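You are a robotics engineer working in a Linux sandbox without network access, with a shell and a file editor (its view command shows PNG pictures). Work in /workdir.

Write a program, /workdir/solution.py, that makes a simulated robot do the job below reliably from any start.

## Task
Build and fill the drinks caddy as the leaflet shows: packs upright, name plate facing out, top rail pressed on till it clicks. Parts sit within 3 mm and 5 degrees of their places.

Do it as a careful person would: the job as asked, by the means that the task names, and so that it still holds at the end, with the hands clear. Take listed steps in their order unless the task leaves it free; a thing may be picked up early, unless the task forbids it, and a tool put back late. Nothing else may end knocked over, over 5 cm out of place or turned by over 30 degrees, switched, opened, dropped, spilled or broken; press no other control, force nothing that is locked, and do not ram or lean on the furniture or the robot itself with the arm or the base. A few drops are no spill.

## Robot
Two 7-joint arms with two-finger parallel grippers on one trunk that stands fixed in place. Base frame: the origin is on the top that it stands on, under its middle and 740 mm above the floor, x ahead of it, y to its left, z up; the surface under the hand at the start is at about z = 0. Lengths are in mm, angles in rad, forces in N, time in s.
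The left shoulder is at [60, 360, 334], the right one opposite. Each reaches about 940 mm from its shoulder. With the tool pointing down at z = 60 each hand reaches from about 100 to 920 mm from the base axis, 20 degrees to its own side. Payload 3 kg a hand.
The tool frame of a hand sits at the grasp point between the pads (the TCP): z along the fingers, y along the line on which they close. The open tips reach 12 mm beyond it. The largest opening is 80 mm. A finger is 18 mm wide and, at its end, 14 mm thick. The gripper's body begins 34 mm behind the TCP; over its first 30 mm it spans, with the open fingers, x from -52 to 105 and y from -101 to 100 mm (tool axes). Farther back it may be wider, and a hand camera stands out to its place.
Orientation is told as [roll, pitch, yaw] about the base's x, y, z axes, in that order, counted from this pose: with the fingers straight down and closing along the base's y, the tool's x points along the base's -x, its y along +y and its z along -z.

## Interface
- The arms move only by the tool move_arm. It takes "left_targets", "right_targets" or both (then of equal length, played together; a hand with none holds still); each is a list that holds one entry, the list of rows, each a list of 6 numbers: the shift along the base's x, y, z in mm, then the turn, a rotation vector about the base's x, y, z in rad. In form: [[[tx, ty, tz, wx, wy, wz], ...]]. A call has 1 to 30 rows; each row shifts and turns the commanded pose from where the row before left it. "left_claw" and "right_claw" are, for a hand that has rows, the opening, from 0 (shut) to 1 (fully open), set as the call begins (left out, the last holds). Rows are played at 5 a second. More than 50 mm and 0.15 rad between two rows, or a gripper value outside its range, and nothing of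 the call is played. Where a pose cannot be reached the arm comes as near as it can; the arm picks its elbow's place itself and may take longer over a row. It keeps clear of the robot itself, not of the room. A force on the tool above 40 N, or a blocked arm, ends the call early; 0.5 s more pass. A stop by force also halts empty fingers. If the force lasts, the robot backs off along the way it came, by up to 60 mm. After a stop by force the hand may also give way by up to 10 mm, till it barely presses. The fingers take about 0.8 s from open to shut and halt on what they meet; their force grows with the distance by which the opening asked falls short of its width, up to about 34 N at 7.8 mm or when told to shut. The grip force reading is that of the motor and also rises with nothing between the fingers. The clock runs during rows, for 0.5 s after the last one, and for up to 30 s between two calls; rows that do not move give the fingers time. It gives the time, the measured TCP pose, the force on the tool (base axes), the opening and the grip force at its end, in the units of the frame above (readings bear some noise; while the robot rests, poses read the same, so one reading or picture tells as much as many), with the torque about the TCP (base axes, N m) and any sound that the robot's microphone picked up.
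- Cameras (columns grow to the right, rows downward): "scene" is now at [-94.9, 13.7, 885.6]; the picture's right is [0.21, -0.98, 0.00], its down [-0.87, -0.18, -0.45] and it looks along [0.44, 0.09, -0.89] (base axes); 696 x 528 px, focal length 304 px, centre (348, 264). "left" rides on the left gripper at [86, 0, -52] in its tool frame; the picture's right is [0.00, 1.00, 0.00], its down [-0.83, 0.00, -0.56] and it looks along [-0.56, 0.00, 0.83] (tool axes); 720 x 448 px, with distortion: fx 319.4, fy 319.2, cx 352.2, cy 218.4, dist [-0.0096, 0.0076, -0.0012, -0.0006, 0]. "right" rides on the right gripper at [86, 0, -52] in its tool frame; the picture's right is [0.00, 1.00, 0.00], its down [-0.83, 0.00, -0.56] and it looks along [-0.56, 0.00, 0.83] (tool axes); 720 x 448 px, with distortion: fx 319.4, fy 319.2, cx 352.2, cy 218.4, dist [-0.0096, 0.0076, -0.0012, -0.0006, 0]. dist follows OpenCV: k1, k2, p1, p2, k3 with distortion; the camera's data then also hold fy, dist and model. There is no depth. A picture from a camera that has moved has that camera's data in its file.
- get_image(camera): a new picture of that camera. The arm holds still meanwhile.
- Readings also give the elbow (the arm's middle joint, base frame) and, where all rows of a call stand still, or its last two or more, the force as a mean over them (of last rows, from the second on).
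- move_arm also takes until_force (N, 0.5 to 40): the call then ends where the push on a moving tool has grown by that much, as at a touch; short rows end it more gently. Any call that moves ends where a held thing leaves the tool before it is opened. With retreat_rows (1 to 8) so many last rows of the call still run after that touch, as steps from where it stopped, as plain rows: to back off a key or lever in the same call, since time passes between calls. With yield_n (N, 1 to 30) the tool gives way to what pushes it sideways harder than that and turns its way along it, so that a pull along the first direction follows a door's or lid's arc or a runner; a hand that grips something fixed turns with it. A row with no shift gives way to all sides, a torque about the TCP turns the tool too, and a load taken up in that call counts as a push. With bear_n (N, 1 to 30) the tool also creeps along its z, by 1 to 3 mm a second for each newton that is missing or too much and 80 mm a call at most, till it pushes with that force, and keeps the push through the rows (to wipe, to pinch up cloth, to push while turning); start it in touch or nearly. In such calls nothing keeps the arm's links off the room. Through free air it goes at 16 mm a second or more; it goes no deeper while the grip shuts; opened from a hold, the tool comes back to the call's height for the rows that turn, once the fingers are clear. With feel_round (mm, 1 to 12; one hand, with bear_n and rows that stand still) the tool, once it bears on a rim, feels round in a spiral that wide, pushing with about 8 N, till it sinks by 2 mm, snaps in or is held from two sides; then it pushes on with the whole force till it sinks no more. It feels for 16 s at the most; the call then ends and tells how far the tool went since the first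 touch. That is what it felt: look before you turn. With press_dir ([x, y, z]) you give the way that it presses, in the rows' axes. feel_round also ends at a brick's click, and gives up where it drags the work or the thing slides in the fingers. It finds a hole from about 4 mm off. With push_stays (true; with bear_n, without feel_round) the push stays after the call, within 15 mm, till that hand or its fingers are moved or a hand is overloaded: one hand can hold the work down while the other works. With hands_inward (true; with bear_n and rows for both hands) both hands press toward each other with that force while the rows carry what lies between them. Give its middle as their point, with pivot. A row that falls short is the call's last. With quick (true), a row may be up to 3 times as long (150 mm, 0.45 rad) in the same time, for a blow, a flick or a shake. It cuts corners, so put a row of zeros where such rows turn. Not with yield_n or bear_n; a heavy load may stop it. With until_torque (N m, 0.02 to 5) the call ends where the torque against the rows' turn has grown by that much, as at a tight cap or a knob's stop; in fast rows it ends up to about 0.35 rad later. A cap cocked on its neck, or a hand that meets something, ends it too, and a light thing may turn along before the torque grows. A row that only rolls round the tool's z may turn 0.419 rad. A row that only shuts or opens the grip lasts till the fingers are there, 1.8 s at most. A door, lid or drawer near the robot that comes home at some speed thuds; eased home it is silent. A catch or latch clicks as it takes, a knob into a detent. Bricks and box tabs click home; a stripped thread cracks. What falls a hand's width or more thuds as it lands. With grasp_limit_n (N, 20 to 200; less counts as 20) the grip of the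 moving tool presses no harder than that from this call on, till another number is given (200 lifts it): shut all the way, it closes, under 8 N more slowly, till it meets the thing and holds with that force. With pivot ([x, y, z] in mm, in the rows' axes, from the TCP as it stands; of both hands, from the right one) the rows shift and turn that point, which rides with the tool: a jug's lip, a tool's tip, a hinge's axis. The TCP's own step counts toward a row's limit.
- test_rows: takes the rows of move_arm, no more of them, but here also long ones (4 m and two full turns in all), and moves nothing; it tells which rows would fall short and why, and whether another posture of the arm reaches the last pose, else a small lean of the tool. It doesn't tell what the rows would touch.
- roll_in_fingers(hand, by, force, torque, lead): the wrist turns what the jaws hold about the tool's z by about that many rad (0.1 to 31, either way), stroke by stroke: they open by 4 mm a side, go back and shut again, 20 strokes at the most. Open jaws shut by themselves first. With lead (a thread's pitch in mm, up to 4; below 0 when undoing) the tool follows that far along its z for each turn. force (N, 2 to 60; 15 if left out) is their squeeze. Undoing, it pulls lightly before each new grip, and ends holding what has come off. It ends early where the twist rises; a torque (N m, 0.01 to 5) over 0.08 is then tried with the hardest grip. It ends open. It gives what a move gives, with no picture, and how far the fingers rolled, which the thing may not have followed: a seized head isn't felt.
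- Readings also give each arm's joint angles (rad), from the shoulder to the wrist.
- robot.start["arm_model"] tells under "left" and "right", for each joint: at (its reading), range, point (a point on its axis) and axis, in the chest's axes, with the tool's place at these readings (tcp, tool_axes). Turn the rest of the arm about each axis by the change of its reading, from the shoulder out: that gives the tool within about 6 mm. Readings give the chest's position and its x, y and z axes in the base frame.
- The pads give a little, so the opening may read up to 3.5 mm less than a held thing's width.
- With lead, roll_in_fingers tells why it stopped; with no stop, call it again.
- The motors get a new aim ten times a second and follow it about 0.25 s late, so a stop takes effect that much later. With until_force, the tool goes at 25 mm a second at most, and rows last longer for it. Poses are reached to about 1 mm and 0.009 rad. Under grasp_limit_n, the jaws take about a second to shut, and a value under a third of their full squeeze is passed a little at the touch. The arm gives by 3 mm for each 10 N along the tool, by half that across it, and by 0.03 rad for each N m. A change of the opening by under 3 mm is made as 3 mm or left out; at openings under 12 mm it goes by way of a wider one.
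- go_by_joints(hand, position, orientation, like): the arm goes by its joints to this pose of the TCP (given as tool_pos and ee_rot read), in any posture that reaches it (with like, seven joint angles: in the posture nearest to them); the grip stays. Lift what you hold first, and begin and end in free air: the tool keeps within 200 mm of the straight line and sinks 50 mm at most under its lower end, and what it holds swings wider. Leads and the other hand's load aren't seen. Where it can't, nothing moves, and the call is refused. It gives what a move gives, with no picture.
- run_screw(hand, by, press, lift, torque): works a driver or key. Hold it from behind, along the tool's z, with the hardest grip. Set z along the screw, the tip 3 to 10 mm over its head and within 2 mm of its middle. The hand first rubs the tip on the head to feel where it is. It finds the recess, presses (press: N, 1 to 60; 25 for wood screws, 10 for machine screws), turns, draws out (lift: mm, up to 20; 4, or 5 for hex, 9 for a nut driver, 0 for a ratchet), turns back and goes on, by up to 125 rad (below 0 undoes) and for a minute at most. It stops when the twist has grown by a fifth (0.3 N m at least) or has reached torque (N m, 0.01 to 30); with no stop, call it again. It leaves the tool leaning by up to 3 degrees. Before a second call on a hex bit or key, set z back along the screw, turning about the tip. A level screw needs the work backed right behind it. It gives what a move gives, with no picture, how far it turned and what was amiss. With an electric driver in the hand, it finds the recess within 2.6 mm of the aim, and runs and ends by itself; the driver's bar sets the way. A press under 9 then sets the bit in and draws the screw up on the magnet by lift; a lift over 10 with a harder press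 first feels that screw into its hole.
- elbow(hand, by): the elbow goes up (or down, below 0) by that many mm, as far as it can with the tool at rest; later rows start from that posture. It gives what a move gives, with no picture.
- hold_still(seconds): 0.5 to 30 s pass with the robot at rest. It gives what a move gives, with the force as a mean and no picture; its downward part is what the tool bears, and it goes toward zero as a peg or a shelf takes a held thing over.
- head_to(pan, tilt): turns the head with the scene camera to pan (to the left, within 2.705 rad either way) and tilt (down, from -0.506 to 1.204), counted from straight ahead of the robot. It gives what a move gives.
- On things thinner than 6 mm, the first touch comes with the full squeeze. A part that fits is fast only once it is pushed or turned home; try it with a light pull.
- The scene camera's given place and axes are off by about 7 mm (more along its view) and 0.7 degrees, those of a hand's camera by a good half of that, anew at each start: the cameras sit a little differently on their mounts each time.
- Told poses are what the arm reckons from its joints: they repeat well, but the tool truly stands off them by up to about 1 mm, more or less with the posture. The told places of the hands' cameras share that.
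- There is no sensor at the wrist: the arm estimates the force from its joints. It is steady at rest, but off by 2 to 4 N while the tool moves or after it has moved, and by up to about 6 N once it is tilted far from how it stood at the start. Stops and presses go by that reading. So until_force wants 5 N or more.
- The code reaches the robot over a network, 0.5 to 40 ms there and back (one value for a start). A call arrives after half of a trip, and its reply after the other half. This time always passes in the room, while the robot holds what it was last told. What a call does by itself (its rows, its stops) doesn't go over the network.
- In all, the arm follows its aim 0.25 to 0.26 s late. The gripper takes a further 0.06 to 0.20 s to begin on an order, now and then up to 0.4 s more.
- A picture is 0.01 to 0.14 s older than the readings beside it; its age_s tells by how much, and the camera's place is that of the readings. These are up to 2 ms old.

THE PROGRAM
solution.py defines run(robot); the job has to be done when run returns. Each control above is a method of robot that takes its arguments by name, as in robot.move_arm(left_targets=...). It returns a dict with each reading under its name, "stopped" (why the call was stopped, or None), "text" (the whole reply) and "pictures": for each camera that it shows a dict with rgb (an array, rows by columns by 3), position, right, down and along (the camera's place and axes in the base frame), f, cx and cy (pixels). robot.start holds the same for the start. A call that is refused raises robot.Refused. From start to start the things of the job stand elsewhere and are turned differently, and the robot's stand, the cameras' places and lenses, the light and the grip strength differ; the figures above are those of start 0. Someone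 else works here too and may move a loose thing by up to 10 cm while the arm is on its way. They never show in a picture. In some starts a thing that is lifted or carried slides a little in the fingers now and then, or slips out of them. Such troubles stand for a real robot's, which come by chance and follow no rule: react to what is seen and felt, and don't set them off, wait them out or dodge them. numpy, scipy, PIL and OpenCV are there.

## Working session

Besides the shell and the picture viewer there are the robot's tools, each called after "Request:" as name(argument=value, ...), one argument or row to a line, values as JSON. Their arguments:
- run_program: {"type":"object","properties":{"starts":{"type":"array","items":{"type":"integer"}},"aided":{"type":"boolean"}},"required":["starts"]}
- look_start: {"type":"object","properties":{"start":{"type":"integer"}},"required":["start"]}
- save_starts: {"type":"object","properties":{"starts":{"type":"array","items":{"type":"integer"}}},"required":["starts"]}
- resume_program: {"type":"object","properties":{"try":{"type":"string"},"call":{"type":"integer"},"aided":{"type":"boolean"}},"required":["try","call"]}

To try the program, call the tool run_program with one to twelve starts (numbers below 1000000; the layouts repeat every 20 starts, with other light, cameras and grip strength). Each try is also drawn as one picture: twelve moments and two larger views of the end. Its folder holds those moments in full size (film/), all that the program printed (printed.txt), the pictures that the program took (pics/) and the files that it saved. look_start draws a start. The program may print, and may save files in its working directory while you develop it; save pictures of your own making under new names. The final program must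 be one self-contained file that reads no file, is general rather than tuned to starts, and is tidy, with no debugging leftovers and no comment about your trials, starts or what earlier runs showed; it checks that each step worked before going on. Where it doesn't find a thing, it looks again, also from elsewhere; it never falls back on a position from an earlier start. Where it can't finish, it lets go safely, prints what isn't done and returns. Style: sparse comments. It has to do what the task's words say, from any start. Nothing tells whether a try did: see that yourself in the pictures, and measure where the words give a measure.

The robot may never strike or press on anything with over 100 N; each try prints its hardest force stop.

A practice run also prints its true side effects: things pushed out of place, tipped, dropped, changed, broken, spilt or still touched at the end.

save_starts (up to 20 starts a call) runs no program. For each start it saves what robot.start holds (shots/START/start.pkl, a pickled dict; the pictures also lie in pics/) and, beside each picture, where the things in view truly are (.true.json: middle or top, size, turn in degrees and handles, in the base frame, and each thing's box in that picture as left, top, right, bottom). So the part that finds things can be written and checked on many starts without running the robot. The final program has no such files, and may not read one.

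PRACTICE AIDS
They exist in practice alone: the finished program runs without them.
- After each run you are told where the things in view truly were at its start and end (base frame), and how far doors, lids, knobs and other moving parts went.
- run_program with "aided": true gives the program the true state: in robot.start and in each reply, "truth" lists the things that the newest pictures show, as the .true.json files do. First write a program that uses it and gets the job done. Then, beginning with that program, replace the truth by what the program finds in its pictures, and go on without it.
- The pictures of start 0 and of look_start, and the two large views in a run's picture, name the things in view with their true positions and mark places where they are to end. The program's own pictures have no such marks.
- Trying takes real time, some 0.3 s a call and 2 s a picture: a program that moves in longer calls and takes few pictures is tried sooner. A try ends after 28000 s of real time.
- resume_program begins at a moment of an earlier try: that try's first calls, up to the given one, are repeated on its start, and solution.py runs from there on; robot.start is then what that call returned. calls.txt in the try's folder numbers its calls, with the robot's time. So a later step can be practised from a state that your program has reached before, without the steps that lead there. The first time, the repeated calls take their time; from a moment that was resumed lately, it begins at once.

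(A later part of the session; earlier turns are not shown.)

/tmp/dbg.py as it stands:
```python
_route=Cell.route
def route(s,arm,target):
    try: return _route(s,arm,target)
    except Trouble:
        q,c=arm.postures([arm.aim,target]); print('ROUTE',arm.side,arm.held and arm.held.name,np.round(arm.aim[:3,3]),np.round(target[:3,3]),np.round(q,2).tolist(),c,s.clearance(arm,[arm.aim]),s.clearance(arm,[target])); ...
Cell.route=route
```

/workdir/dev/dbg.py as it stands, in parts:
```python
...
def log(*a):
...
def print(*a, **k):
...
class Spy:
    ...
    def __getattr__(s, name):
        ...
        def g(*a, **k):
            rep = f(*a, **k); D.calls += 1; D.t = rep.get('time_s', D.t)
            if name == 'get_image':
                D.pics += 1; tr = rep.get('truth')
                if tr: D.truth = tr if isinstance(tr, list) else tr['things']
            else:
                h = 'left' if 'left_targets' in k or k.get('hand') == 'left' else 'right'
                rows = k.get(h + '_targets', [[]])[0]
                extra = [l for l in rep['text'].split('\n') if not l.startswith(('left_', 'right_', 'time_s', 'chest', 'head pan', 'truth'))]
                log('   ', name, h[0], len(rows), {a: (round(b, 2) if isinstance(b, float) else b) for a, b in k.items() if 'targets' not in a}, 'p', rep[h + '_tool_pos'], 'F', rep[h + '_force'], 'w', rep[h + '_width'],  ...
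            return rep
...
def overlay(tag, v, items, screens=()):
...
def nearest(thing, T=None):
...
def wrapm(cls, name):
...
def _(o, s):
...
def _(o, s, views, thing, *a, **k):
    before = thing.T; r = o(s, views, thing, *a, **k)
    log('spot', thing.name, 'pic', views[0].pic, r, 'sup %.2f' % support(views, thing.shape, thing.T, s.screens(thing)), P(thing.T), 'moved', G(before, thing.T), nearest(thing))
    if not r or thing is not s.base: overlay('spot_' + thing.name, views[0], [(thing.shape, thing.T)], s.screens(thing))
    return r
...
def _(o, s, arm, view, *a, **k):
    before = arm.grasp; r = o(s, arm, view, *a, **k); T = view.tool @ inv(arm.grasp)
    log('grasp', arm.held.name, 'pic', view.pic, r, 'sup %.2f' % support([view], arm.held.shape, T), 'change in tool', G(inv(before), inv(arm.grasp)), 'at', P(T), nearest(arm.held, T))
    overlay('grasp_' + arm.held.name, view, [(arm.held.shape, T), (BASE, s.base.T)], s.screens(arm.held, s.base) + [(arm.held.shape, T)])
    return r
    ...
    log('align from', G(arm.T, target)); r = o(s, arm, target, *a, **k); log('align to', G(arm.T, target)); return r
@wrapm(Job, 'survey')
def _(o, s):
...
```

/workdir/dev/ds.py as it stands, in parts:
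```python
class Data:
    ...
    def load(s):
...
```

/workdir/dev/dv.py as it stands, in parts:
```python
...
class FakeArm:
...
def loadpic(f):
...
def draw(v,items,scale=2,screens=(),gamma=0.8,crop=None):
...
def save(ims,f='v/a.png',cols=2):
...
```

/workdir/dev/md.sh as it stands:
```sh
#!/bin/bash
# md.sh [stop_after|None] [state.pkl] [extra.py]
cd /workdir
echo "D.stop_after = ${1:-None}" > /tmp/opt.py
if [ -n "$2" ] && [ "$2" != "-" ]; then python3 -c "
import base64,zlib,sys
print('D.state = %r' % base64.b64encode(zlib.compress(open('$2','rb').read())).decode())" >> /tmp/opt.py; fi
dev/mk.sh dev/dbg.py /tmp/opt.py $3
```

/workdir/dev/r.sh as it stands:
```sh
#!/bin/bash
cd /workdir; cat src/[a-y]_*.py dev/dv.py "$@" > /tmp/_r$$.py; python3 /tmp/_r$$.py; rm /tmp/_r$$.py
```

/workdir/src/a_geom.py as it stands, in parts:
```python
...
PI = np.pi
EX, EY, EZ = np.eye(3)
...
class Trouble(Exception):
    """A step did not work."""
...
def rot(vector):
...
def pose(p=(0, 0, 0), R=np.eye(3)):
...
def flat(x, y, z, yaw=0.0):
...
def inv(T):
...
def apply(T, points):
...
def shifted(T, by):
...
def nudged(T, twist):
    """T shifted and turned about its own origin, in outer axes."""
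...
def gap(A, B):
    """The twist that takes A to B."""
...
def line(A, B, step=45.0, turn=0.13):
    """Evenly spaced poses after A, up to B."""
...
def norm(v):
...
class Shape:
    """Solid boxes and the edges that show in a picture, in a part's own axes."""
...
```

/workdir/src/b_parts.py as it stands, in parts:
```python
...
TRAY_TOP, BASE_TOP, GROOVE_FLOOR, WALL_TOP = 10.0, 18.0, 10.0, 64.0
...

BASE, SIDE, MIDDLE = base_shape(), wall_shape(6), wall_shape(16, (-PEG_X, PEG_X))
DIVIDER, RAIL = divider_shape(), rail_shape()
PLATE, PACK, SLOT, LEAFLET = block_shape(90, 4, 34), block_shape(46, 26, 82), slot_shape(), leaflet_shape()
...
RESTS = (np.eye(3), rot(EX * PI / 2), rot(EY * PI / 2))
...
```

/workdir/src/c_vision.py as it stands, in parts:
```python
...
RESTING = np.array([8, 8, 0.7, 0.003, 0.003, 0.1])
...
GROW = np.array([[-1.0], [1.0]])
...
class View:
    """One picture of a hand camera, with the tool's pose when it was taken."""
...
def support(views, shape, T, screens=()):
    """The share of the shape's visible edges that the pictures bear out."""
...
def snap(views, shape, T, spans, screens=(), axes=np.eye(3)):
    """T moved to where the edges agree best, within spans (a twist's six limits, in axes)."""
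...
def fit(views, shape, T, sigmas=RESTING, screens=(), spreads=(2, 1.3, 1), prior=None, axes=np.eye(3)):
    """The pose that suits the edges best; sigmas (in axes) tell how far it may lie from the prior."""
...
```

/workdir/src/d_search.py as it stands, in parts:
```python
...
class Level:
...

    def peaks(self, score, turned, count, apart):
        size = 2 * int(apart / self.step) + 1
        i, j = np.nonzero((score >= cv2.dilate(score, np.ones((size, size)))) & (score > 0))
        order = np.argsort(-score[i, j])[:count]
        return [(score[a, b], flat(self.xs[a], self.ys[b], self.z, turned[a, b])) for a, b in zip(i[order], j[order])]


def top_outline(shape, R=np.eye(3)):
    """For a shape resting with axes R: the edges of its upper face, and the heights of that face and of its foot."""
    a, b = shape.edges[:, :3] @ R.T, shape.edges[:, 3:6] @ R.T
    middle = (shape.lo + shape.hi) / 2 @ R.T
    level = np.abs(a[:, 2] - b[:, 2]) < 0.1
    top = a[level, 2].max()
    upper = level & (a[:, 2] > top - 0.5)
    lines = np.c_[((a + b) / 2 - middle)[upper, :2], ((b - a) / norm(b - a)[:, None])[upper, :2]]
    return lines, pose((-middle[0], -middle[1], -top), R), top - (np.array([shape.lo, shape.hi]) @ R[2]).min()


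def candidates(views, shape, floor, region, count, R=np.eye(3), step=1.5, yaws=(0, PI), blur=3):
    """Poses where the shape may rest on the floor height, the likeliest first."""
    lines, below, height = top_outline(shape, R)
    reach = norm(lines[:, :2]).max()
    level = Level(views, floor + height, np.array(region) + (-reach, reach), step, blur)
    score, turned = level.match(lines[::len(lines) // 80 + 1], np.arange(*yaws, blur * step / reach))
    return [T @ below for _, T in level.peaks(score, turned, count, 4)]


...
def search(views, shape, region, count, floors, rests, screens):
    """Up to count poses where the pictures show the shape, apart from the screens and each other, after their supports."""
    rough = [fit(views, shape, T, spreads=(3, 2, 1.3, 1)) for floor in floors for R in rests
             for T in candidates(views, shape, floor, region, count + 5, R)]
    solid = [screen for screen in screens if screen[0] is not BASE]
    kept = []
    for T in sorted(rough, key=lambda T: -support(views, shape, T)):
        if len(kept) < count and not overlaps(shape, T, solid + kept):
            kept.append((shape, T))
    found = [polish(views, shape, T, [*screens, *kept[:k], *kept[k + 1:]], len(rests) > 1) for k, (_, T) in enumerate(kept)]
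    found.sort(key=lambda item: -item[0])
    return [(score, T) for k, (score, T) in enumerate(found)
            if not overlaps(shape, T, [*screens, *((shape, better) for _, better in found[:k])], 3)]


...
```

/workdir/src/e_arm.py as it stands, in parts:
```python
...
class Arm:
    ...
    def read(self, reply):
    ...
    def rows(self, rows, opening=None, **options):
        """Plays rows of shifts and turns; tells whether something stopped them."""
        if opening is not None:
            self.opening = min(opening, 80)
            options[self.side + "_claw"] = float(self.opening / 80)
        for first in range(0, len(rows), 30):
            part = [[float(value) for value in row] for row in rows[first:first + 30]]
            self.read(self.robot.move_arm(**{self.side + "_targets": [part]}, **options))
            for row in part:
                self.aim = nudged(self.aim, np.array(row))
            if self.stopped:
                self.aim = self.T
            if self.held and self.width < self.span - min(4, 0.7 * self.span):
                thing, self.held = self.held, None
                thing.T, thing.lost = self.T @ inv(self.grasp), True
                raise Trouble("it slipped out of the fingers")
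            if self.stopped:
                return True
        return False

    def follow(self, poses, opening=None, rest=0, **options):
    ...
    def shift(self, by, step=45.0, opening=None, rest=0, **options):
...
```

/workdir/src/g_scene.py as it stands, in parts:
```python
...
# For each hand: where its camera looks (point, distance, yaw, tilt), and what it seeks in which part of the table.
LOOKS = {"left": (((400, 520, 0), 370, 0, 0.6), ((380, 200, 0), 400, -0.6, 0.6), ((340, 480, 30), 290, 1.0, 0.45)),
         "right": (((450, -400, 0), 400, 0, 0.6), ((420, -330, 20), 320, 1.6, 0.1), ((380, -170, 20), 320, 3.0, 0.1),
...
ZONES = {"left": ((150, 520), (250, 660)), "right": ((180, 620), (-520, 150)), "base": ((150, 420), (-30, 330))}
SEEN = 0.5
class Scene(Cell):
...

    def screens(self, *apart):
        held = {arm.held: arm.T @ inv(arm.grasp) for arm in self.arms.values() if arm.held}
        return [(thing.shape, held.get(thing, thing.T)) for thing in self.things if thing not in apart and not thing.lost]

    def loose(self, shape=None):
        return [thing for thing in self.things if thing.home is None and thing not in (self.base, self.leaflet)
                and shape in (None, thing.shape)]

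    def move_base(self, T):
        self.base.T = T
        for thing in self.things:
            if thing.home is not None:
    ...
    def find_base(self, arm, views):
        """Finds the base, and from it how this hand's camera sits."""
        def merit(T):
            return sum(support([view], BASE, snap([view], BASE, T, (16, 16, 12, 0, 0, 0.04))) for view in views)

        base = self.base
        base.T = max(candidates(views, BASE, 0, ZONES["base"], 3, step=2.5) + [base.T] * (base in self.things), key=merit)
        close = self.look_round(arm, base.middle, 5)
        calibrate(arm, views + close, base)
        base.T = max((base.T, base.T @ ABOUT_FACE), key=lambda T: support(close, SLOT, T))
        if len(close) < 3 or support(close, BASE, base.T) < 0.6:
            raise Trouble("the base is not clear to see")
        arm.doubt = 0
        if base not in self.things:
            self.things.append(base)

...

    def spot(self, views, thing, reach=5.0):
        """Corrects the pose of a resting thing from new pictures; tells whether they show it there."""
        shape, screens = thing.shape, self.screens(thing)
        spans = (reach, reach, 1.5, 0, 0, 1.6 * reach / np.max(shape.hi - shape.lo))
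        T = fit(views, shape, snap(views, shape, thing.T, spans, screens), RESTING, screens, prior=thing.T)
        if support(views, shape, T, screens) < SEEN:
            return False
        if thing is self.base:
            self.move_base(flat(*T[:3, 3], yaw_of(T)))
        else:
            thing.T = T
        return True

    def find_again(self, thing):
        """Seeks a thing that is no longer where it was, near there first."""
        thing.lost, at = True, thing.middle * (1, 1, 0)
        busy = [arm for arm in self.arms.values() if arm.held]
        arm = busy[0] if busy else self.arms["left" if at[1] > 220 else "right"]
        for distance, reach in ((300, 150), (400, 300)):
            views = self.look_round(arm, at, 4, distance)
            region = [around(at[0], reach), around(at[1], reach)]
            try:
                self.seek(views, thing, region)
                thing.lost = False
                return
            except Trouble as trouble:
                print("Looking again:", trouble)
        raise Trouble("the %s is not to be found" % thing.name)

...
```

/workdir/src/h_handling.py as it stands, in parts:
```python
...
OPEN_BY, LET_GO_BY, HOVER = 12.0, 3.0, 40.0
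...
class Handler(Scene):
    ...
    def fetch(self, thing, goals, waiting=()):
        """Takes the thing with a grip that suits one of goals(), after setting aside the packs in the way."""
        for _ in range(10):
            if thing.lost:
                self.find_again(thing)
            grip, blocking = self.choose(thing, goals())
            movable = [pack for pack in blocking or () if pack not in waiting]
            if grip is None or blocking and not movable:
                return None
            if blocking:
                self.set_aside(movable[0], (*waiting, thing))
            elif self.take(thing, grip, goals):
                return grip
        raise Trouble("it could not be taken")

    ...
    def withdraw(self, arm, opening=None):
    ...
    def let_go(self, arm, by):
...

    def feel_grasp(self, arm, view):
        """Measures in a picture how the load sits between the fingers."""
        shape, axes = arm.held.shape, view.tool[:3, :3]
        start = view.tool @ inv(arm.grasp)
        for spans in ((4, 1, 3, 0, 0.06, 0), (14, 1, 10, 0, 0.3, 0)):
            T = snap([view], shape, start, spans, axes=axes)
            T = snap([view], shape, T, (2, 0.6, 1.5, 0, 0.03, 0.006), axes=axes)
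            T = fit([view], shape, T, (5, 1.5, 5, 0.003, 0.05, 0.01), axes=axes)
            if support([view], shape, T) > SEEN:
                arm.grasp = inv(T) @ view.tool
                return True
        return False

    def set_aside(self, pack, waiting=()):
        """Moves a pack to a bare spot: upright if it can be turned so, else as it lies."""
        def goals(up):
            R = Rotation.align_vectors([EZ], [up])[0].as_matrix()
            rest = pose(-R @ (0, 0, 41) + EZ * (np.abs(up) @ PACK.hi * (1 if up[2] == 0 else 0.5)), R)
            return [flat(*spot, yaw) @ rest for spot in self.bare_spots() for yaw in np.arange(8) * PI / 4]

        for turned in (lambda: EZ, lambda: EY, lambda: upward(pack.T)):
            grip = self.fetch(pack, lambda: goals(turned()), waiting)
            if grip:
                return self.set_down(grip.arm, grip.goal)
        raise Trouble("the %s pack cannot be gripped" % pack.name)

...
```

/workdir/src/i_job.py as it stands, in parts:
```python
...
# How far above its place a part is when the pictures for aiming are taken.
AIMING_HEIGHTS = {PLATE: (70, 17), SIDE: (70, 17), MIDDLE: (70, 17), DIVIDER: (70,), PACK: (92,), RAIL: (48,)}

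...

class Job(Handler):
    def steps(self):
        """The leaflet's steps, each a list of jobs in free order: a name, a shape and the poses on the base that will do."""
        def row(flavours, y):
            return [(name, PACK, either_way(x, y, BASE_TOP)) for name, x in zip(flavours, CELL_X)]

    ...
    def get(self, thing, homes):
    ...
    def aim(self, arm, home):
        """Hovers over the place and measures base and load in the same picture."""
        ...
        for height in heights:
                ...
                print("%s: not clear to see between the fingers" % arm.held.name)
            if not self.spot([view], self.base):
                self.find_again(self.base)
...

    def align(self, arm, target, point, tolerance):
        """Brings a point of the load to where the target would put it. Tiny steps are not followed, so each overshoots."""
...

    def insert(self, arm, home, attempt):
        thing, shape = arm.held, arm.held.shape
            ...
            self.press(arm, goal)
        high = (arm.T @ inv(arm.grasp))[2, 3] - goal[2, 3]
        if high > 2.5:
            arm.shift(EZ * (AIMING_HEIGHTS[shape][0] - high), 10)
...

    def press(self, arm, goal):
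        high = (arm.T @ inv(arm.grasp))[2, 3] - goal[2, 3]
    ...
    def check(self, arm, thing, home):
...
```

View /workdir/v/m.png

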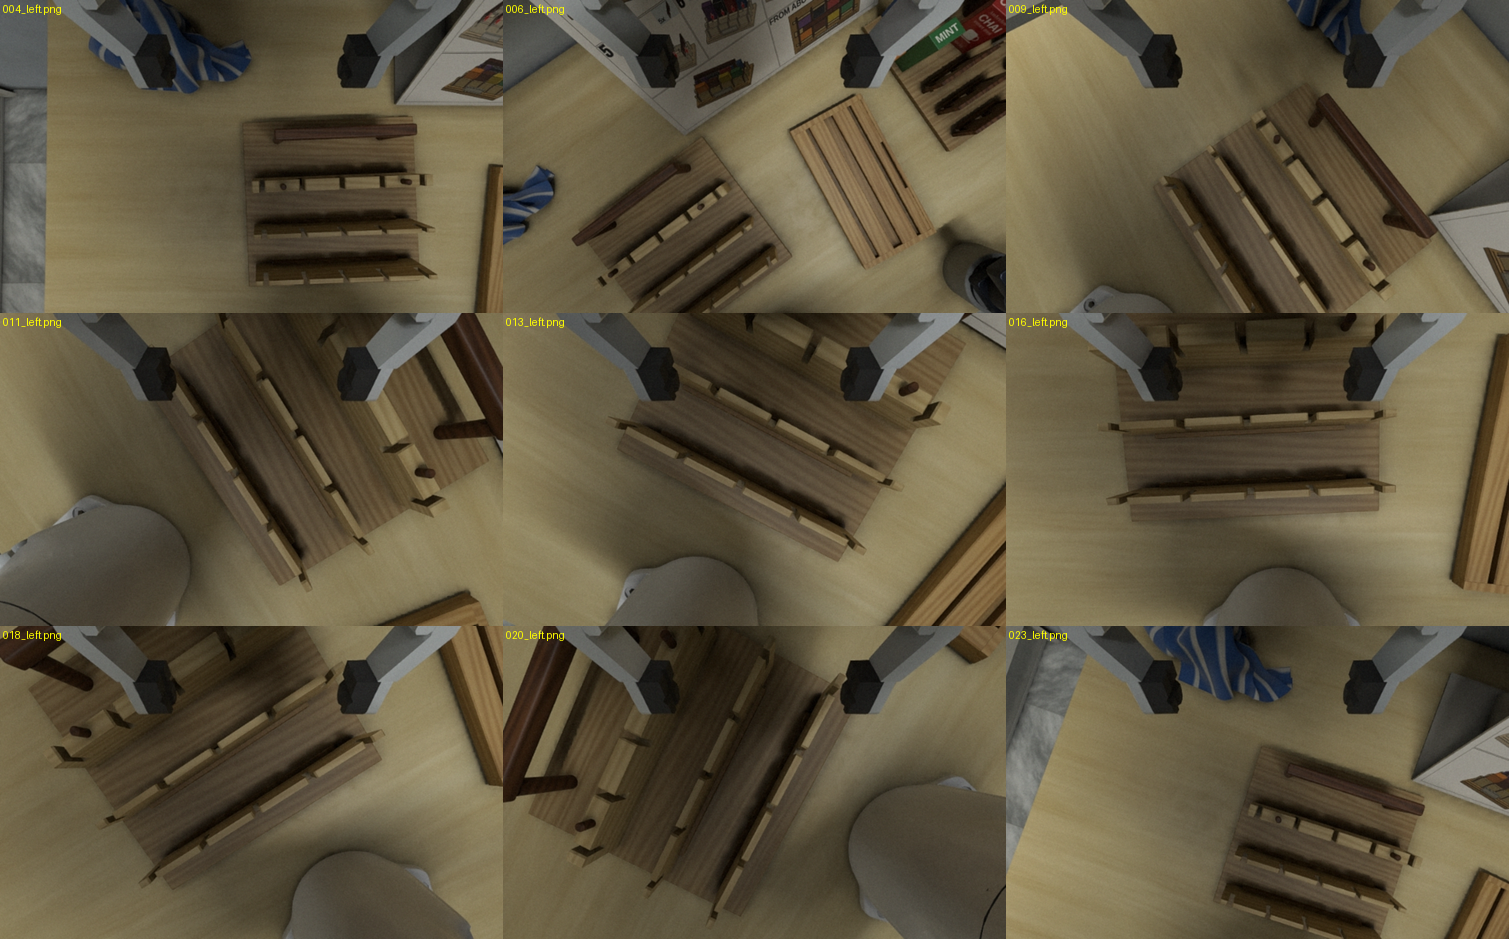

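```bash
cd /workdir && for d in runs/007_*; do tail -1 $d/printed.txt | sed 's/.*real/real/'; tail -1 $d/calls.txt; done; tail -1 runs/008_start22/log.txt runs/008_start24/log.txt 2>/dev/null; tail -n1 runs/008_start22/log.txt; tail -n1 runs/008_start24/log.txt
cat > dev/rv.py <<'EOF'
import io
SHAPES={k:v for k,v in list(globals().items()) if isinstance(v,Shape)}
class Unpk(pickle.Unpickler):
    def persistent_load(s,k): return None if k in('robot','view') else SHAPES[k]
    def find_class(s,m,n): return (lambda name: globals()[name]) if n=='eval' else super().find_class(m,n)
class Run:
    def __init__(s,d):
        s.d=d; s.V=Unpk(open(d+'/views.pkl','rb')).load(); s.files=[f for f in sorted(glob.glob(d+'/pics/*_[lr]*.png'),key=lambda f:int(os.path.basename(f).split('_')[0])) if '/000_' not in f]
    def view(s,k,late=False):
        v=s.V[k]; a=FakeArm.__new__(FakeArm); a.__dict__.update(v)
        if late:
            w=[x for x in s.V.values() if x['side']==v['side']][-1]; a.mount_error=w['mount_error']; a.doubt=0
        V=View(loadpic(s.files[k-1]),a); V.info=v; return V
    def things(s,k): return [(n,SHAPES[sh] if isinstance(sh,str) else sh,T,home,lost) for n,sh,T,home,lost in s.V[k]['things']]
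    def truth(s,k,name): return [t for t in s.V[k]['truth'] if name in t['name']]
def P(T): return np.r_[T[:3, 3], np.degrees(Rotation.from_matrix(T[:3, :3]).as_euler('xyz'))].round(1)
EOF
cat > /tmp/t.py <<'EOF'
r=Run('runs/008_start22'); print([(k,v['side'][0],v['call']) for k,v in r.V.items()])
ks=[k for k,v in r.V.items() if v['side']=='right']
for first in (ks[0],):
    vs=[r.view(k,True) for k in ks if r.V[k]['call']<50][:7]
    sc=[(sh,T) for n,sh,T,h,l in r.things(48) if n in('base','leaflet')]
    f=search(vs,DIVIDER,ZONES['right'],6,(10,),RESTS[:1],sc)
    for s,T in f: print('%.2f'%s,P(T))
    T0=[T for n,sh,T,h,l in r.things(48) if n=='divider']
    for T in T0: print(P(T),'%.2f'%support(vs,DIVIDER,T,[(sh,U) for n,sh,U,h,l in r.things(48) if U is not T]),'%.2f'%support(vs,DIVIDER,T))
    save([draw(v,[(DIVIDER,T) for T in T0],1) for v in vs],cols=2)
EOF
dev/r.sh dev/rv.py /tmp/t.py
```

```text
real 184
46 82.9 s get_image
real 204
47 84.7 s get_image
real 182
46 83.1 s get_image
real 192
47 81.7 s get_image
real 187
47 86.4 s get_image
real 196
47 81.8 s get_image
[168 309s r520] END
[129 233s r401] END
[(1, 'l', 3), (2, 'l', 5), (3, 'l', 7), (4, 'l', 9), (5, 'l', 11), (6, 'l', 13), (7, 'l', 15), (8, 'l', 17), (9, 'l', 19), (10, 'l', 21), (11, 'l', 23), (12, 'l', 25), (13, 'l', 27), (14, 'l', 29), (15, 'l', 31), (16, 'l', 33), (17, 'r', 37), (18, 'r', 39), (19, 'r', 41), (20, 'r', 43), (21, 'r', 45), (22, 'r', 47), (23, 'r', 49), (24, 'r', 51), (25, 'r', 53), (26, 'r', 55), (27, 'r', 57), (28, 'r', 59), (29, 'r', 61), (30, 'r', 63), (31, 'r', 65), (32, 'r', 67), (33, 'r', 69), (34, 'r', 71), (35, 'r', 73), (36, 'r', 75), (37, 'r', 77), (38, 'r', 79), (39, 'r', 81), (40, 'r', 83), (41, 'r', 85), (42, 'r', 87), (43, 'r', 89), (44, 'r', 91), (45, 'r', 93), (46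, 'r', 95), (47, 'r', 97), (48, 'r', 99), (49, 'l', 102), (50, 'l', 107), (51, 'l', 111), (52, 'l', 113), (53, 'l', 118), (54, 'l', 120), (55, 'l', 127), (56, 'l', 129), (57, 'l', 134), (58, 'l', 136), (59, 'l', 142), (60, 'l', 144), (61, 'l', 150), (62, 'l', 152), (63, 'l', 160), (64, 'l', 162)]
0.89 [ 225.1 -153.4   10.4    0.    -0.1   90.4]
0.87 [ 226.  -293.5   10.1    0.    -0.    90.3]
0.82 [ 271.1 -153.2   10.6    0.    -0.    90.5]
0.81 [ 317.3 -153.    10.9    0.    -0.    90.4]
0.80 [ 272.1 -293.1   10.5    0.    -0.    90.4]
[ 225.2 -153.6   10.4   -0.1    0.    90.5] 0.89 0.89
[ 226.3 -293.4   10.4   -0.1   -0.    90.4] 0.87 0.87
[ 272.2 -293.    10.6   -0.     0.1   90.6] 0.80 0.80
[ 271.1 -153.3   10.5    0.     0.    90.6] 0.82 0.82
[ 317.3 -152.8   11.1    0.    -0.1   90.3] 0.85 0.82
```

View /workdir/v/a.png

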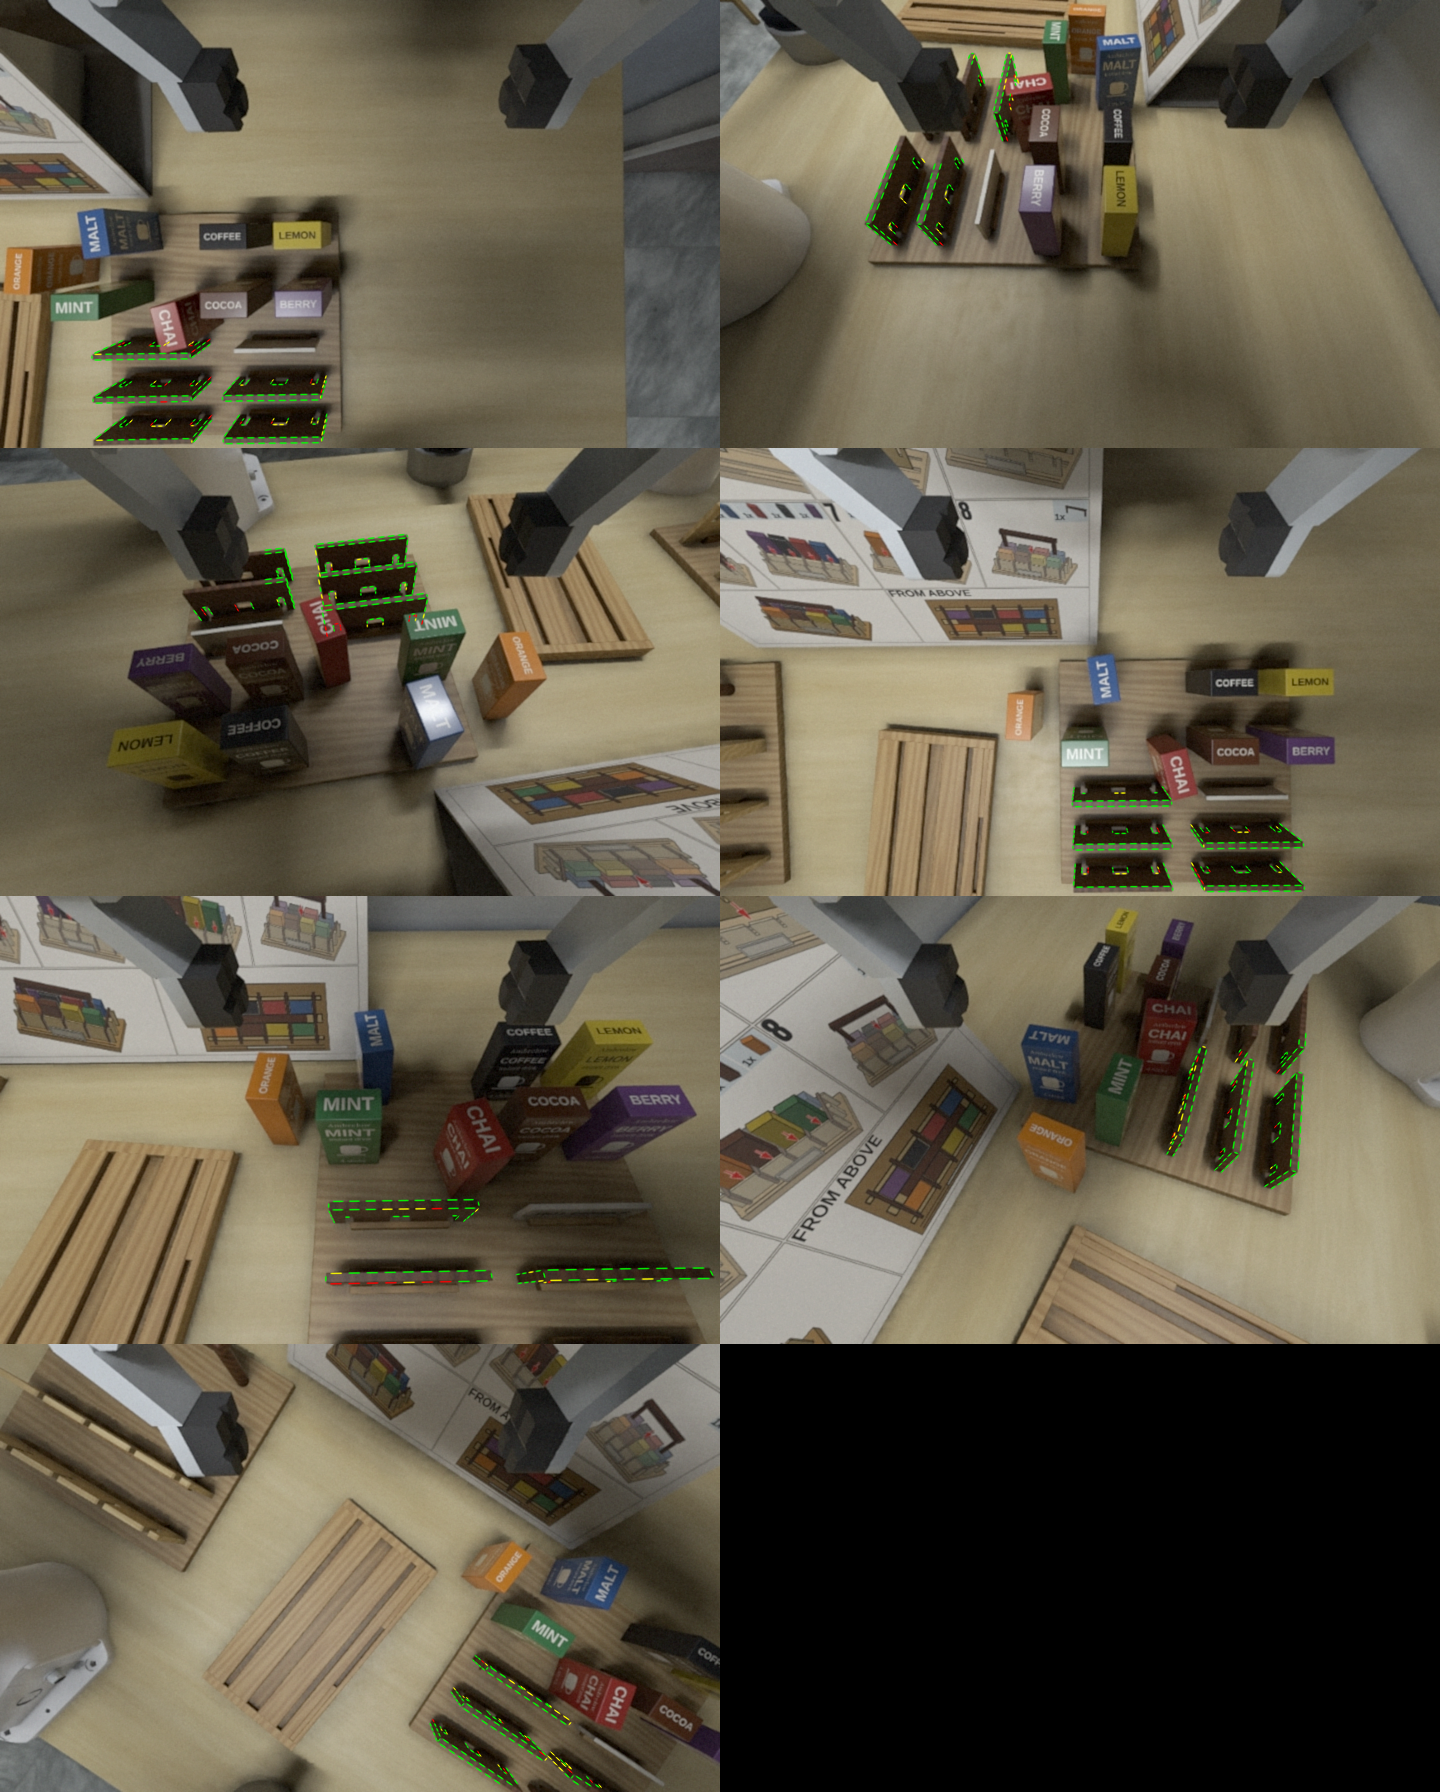

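```bash
cd /workdir && cat > /tmp/t.py <<'EOF'
r=Run('runs/008_start22')
for k in (17,29,39,48): print(k,gap(np.eye(4),r.V[k]['mount_error']))
vs=[r.view(k) for k in range(17,24)]
for v in vs: v.arm.mount_error=r.V[29]['mount_error']
sc=[(sh,T) for n,sh,T,h,l in r.things(29)]
print([(n,P(T)) for n,sh,T,h,l in r.things(29)])
f=search(vs,DIVIDER,ZONES['right'],6,(10,),RESTS[:1],sc)
for s,T in f: print('%.2f'%s,P(T))
B=r.things(29)[0][2]
save([draw(r.view(k,True),[(BASE,B)],1) for k in range(24,29)],cols=2)
EOF
dev/r.sh dev/rv.py /tmp/t.py
```

```text
17 [0. 0. 0. 0. 0. 0.]
29 [ 2.433  1.175  2.404 -0.002  0.001  0.011]
39 [ 2.177  1.113  2.302 -0.002  0.002  0.012]
48 [ 2.128  1.416  2.31  -0.002  0.002  0.01 ]
[('base', array([247. ,  76.2,   0.3,   0.1,   0. ,  -5.4])), ('long side', array([230.6, 393.2,   9.9,  -0. ,  -0. ,  92.7])), ('long side', array([295.7, 396.4,   9.7,  -0. ,   0. ,  92.7])), ('middle wall', array([365.8, 399.6,  10. ,  -0. ,  -0. ,  92.7])), ('top rail', array([435.8, 403.2,  10.3,   0.3,   0.1,  92.7]))]
0.89 [ 225.  -153.3   10.2    0.    -0.1   90.3]
0.86 [ 225.8 -293.4    9.8    0.     0.    90.4]
```

View /workdir/v/a.png

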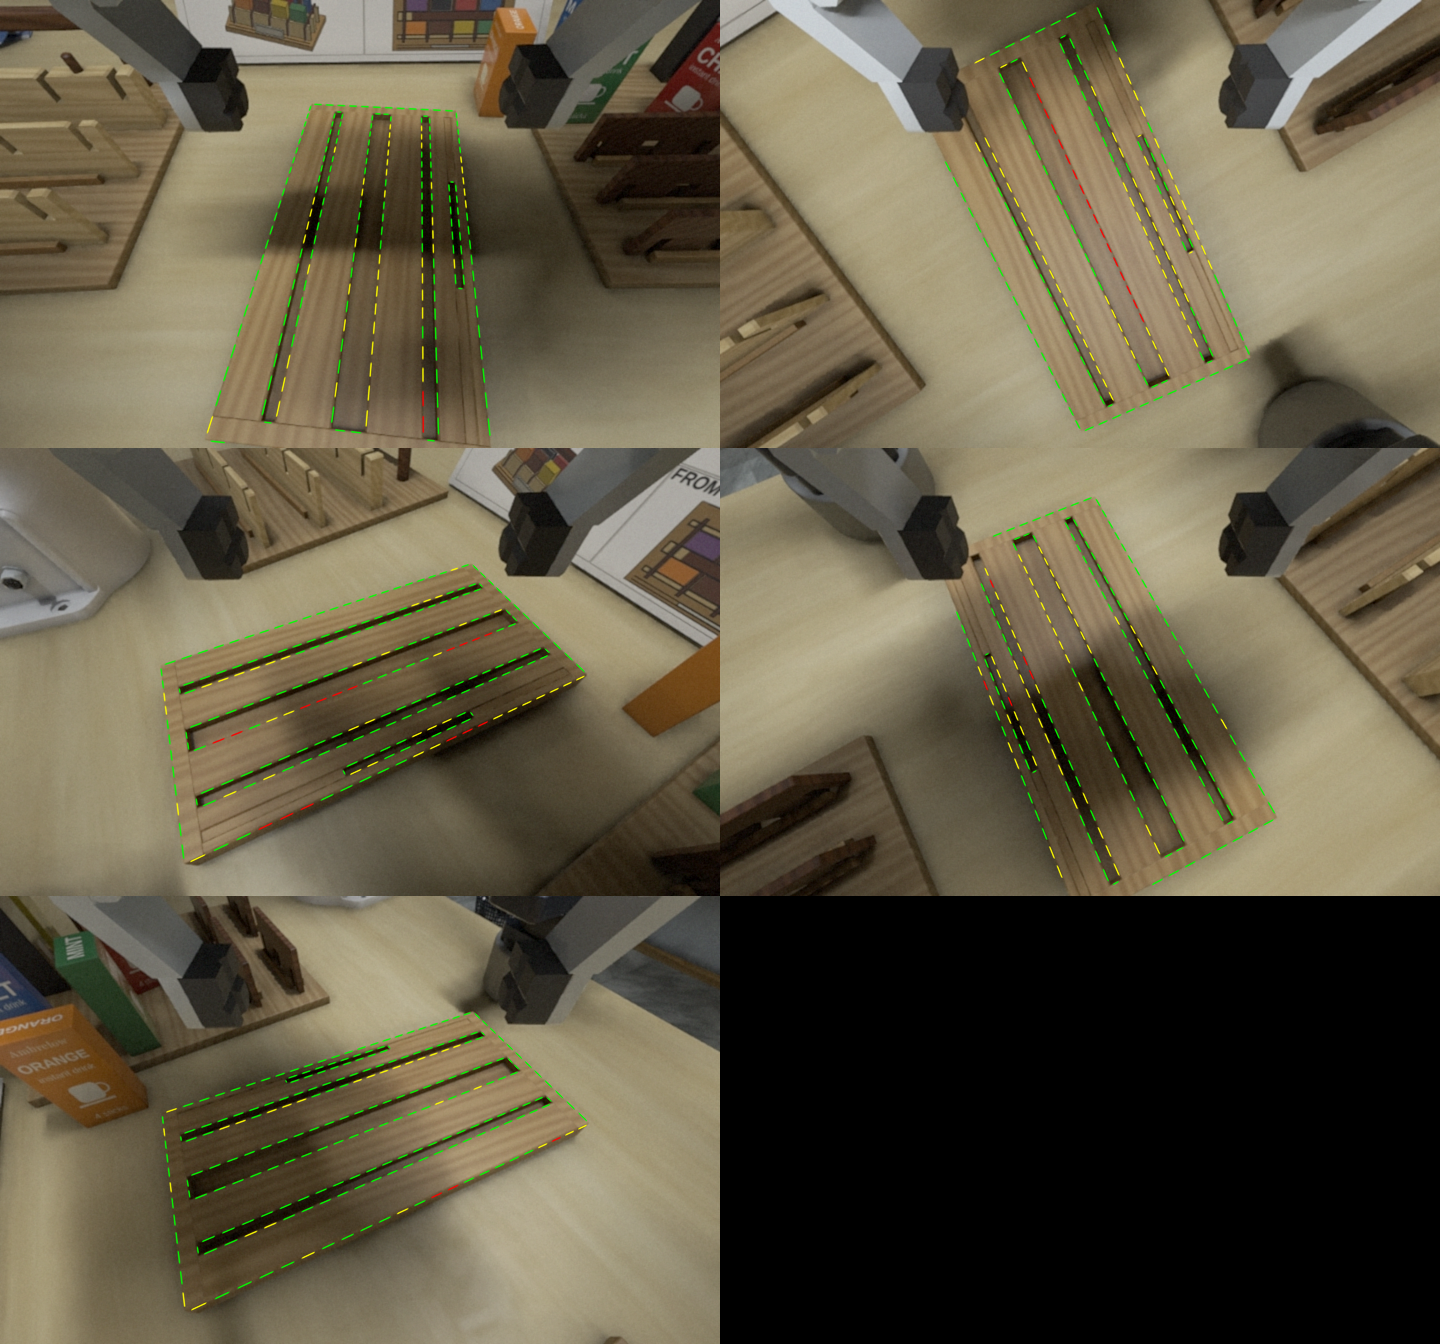

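```bash
cd /workdir && cat > dev/ed.py <<'EOF'
def sub(f,a,b,cnt=1):
    f='/workdir/src/'+f; s=open(f).read(); assert a in s,(f,a); open(f,'w').write(s.replace(a,b,cnt))
def between(f,a,b,new):
    f='/workdir/src/'+f; s=open(f).read(); i=s.index(a); j=s.index(b,i+1) if b else len(s); open(f,'w').write(s[:i]+new+s[j:])
EOF
cat > /tmp/e.py <<'EOF'
from ed import *
between('d_search.py','    def peaks(','\n\ndef top_outline','''    def peaks(self, score, turned, count, half):
        """The best places, at most two within each outline of these half sizes."""
        size = 2 * int(4 / self.step) + 1
        i, j = np.nonzero((score >= cv2.dilate(score, np.ones((size, size)))) & (score > 0))
        found = []
        for k in np.argsort(-score[i, j])[:30 * count]:
            T = flat(self.xs[i[k]], self.ys[j[k]], self.z, turned[i[k], j[k]])
            if sum((np.abs(apply(inv(other), T[:3, 3])[:2]) < half + 4).all() for other in found) < 2:
                found.append(T)
            if len(found) == count:
                break
        return found
''')
sub('d_search.py',"return [T @ below for _, T in level.peaks(score, turned, count, 4)]","return [T @ below for T in level.peaks(score, turned, count, np.abs(lines[:, :2]).max(0))]")
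sub('d_search.py',"count + 5, R)","2 * count + 2, R)")
sub('e_arm.py','''            for row in part:
                self.aim = nudged(self.aim, np.array(row))
            if self.stopped:
                self.aim = self.T
''','''            path = list(itertools.accumulate(np.array(part), nudged, initial=self.aim))
            self.aim = path[-1]
            if self.stopped and "row's line" in self.stopped:
                path = [T for a, b in zip(path, path[1:]) for T in [a, *line(a, b, 0.25, 0.002)]]
                self.aim = min(path, key=lambda T: norm(gap(T, self.T) * (1, 1, 1, 100, 100, 100)))
            elif self.stopped:
                self.aim = self.T
''')
sub('b_parts.py','''BASE, SIDE, MIDDLE =''','''def built_shape(parts):
    """The base with the edges of the given (shape, pose) parts added, and without the rims that they fill."""
    built = Shape(BASE.boxes)
    built.edges = BASE.edges
    for shape, T in parts:
        local = apply(inv(T), (built.edges[:, :3] + built.edges[:, 3:6]) / 2)
        covered = ((local > shape.lo - 1.5) & (local < shape.hi + 1.5)).all(1) & (built.edges[:, 12] > 0)
        e = shape.edges
        added = np.c_[apply(T, e[:, :3]), apply(T, e[:, 3:6]), e[:, 6:9] @ T[:3, :3].T, e[:, 9:12] @ T[:3, :3].T, e[:, 12]]
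        built.edges = np.vstack([built.edges[~covered], added])
    return built


BASE, SIDE, MIDDLE =''')
between('g_scene.py','    def screens(','    def loose(','''    def screens(self, *apart):
        held = {arm.held: (Shape(arm.held.shape.boxes + GROW * 2), arm.T @ inv(arm.grasp))
                for arm in self.arms.values() if arm.held}
        return [held.get(thing, (thing.shape, thing.T)) for thing in self.things if thing not in apart and not thing.lost]

    def looks_of(self, thing):
        """The shape to know a thing by: the base counts with its walls and dividers once all walls stand."""
        parts = [(part.shape, part.home) for part in self.things if part.home is not None and part.shape is not PACK]
        return built_shape(parts) if thing is self.base and MIDDLE in dict(parts) else thing.shape

''')
between('g_scene.py','        def merit(T):','        base = self.base','''        def merit(T):
            return sum(sorted(support([view], BASE, snap([view], BASE, T, (16, 16, 12, 0, 0, 0.04))) for view in views)[-2:])

''')
sub('g_scene.py','ZONES["base"], 3, step=2.5)','ZONES["base"], 6, step=2.5)')
sub('g_scene.py','''((380, 200, 0), 400, -0.6, 0.6), ((340, 480, 30), 290, 1.0, 0.45)),''','''((340, 480, 30), 290, 1.0, 0.45), ((380, 200, 0), 400, -0.6, 0.6),
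                  ((300, 140, 0), 370, -1.0, 0.45)),''')
between('g_scene.py','    def spot(','        if support(views, shape, T, screens) < SEEN','''    def spot(self, views, thing, reach=5.0):
        """Corrects the pose of a resting thing from new pictures; tells whether they show it there."""
        shape, screens = self.looks_of(thing), self.screens(thing)
        turn = 1.6 / np.max(shape.hi - shape.lo)
        T = snap(views, shape, thing.T, (reach, reach, 1.5, 0, 0, reach * turn), screens) if reach else thing.T
        sigmas = RESTING if reach else np.array([0.7, 0.7, 0.5, 0.002, 0.002, turn])
        T = fit(views, shape, T, sigmas, screens, prior=thing.T)
''')
between('h_handling.py','    def feel_grasp(','    def set_aside(','''    def feel_grasp(self, arm, view):
        """Measures in a picture how the load sits between the fingers: as it did, unless it has clearly slid."""
        shape, axes = arm.held.shape, view.tool[:3, :3]
        start = view.tool @ inv(arm.grasp)
        firm = fit([view], shape, snap([view], shape, start, (1.2, 2, 0, 0, 0, 0), axes=axes),
                   (0.7, 1.5, 0.4, 0.003, 0.006, 0.01), prior=start, axes=axes)
        start = shifted(start, axes[:, 1] * (gap(start, firm)[:3] @ axes[:, 1]))
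        slid = snap([view], shape, start, (10, 0.6, 12, 0, 0.25, 0), axes=axes)
        slid = fit([view], shape, slid, (2, 1.5, 3, 0.003, 0.05, 0.01), prior=start, axes=axes, spreads=(2, 2, 1.3, 1, 1))
        score, T = max((support([view], shape, firm), firm), (support([view], shape, slid) - 0.1, slid), key=lambda item: item[0])
        if score > SEEN - 0.1:
            arm.grasp = inv(T) @ view.tool
        return score > SEEN - 0.1

''')
sub('h_handling.py','''            if thing.lost:
                self.find_again(thing)
            grip, blocking''','''            self.find_lost()
            grip, blocking''')
sub('g_scene.py','''    def find_again(self, thing):''','''    def find_lost(self):
        for thing in self.things:
            if thing.lost:
                self.find_again(thing)

    def find_again(self, thing):''')
between('i_job.py','AIMING_HEIGHTS =','class Job','''AIMING_HEIGHTS = {PLATE: (130, 17), SIDE: (130, 17), MIDDLE: (130, 17), DIVIDER: (70,), PACK: (92,), RAIL: (48,)}
# The heights at which a part that goes straight down changes between creeping and moving freely.
STRAIGHT_IN = {DIVIDER: (50, 43, 26, 19, 4, -3), PACK: (51, 43, 4, -3), RAIL: (18, 10)}
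GROOVE_DEPTH = BASE_TOP - GROOVE_FLOOR


def either_way(x, y, z, yaw=0.0):
    return [flat(x, y, z, yaw), flat(x, y, z, yaw + PI)]


''')
sub('i_job.py','''            if thing.lost:
                self.find_again(thing)
            self.face_plate''','''            self.find_lost()
            self.face_plate''')
sub('i_job.py',"if not self.spot([view], self.base):","if not self.spot([view], self.base, 6 * (height == heights[0])):")
between('i_job.py','    def insert(','    def press(','''    def creep(self, arm, poses, force):
        """Goes on from where the tool is as the poses go on from the first, slowly where they lie close."""
        way = poses[:1] + [T for a, b in zip(poses, poses[1:]) for T in line(a, b, 5 if norm(gap(a, b)[:3]) > 14 else 1.8, 0.02)]
        return arm.rows([gap(a, b) for a, b in zip(way, way[1:])], until_force=force)

    def approach(self, arm, target, point, tolerance):
        if arm.follow(line(arm.aim, target, 5, 0.03), rest=1, until_force=10):
            self.withdraw(arm)
            raise Trouble("something is in its way")
        self.align(arm, target, apply(inv(arm.grasp), point), tolerance)

    def height(self, arm, goal, point=(0, 0, 0)):
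        return apply(inv(goal) @ arm.T @ inv(arm.grasp), point)[2]

    def tip_in(self, arm, goal):
        """Sets one end of a wall into its groove, pushes it to the groove's end and lowers the rest."""
        length = 2 * arm.held.shape.hi[0]
        lead = np.sign(arm.grasp[0, 3] + 30 * arm.grasp[0, 0])
        corner = EX * lead * length / 2

        def tipped(ahead, aside, z, rise):
            return goal @ pose(corner + (lead * ahead, aside, z), rot(EY * lead * rise / length)) @ pose(-corner) @ arm.grasp

        for aside in (0, 0.8, -0.8, 1.6, -1.6):
            self.approach(arm, tipped(-3, aside, GROOVE_DEPTH + 4, 11), corner, 0.35)
            self.creep(arm, [tipped(-3, aside, z, 11) for z in (GROOVE_DEPTH + 4, 4, -4)], 7)
            if self.height(arm, goal, corner) < GROOVE_DEPTH / 2:
                break
        else:
            return
        self.creep(arm, [tipped(ahead, 0, z, rise) for ahead, z, rise in
                         ((-3, 0, 11), (-2, 2.5, 11), (1.5, 2.5, 9), (2.2, 2.5, 6), (2.9, 2.5, 3), (3.2, 2, 0), (3.2, -4, 0))], 14)

    def insert(self, arm, home, attempt):
        thing, shape = arm.held, arm.held.shape
        self.aim(arm, home)
        goal = self.base.T @ home
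        if shape in STRAIGHT_IN:
            way = [shifted(goal, EZ * z) @ arm.grasp for z in STRAIGHT_IN[shape]]
            self.approach(arm, way[0], np.zeros(3), 0.8 if shape is PACK else 0.4)
            self.creep(arm, way, 12)
        else:
            self.tip_in(arm, goal)
        if shape is RAIL:
            self.press(arm, goal)
        high = self.height(arm, goal)
        if high > 3:
            arm.shift(EZ * (min(AIMING_HEIGHTS[shape][0], 70) - high), 10)
            raise Trouble("it stopped %.0f mm above its place" % high)
        self.let_go(arm, LET_GO_BY if shape is PACK else 6)
        self.check(arm, thing, home)

''')
sub('i_job.py','''        high = (arm.T @ inv(arm.grasp))[2, 3] - goal[2, 3]
        arm.shift(-EZ * (high + 10), 1.2, until_force=35)''','''        arm.shift(-EZ * (self.height(arm, goal) + 10), 1.2, until_force=35)''')
EOF
PYTHONPATH=dev python3 /tmp/e.py && python3 - <<'EOF'
f='/workdir/dev/dbg.py'; s=open(f).read()
s=s.replace("""extra = [l for l in rep['text'].split('\\n') if not l.startswith(('left_', 'right_', 'time_s', 'chest', 'head pan', 'truth'))]""","""extra = [l for l in rep['text'].split('\\n') if not l.startswith(('left_', 'right_', 'time_s', 'chest', 'head pan', 'truth', 'stopped in', 'left joints', 'right joints'))]""")
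s=s.replace("'STOP %s' % rep['stopped'] if","'STOP %s' % rep['stopped'].replace('the force on the tool changed by as much as was asked', 'touch').split('; the commanded')[0][8:] if")
s=s.replace("support(views, thing.shape, thing.T, s.screens(thing))","support(views, s.looks_of(thing), thing.T, s.screens(thing))")
s=s.replace("    if not r or thing is not s.base: overlay('spot_' + thing.name, views[0], [(thing.shape, thing.T)], s.screens(thing))","    overlay('spot_' + thing.name, views[0], [(s.looks_of(thing), thing.T)], s.screens(thing))")
s=s.replace("[(arm.held.shape, T), (BASE, s.base.T)], s.screens(arm.held, s.base) + [(arm.held.shape, T)])","[(arm.held.shape, T)])")
s=s.replace("@wrapm(Job, 'survey')","""@wrapm(Job, 'creep')
def _(o, s, arm, *a, **k):
    r = o(s, arm, *a, **k); log('crept to', P(inv(s.base.T) @ arm.T @ inv(arm.grasp))); return r
@wrapm(Job, 'check')
def _(o, s, arm, thing, home):
    try: o(s, arm, thing, home)
    finally: log('CHECKED', thing.name, thing.home is not None, nearest(thing))
@wrapm(Job, 'survey')""")
open(f,'w').write(s)
EOF
dev/md.sh 6
```

```text
(no output)
```

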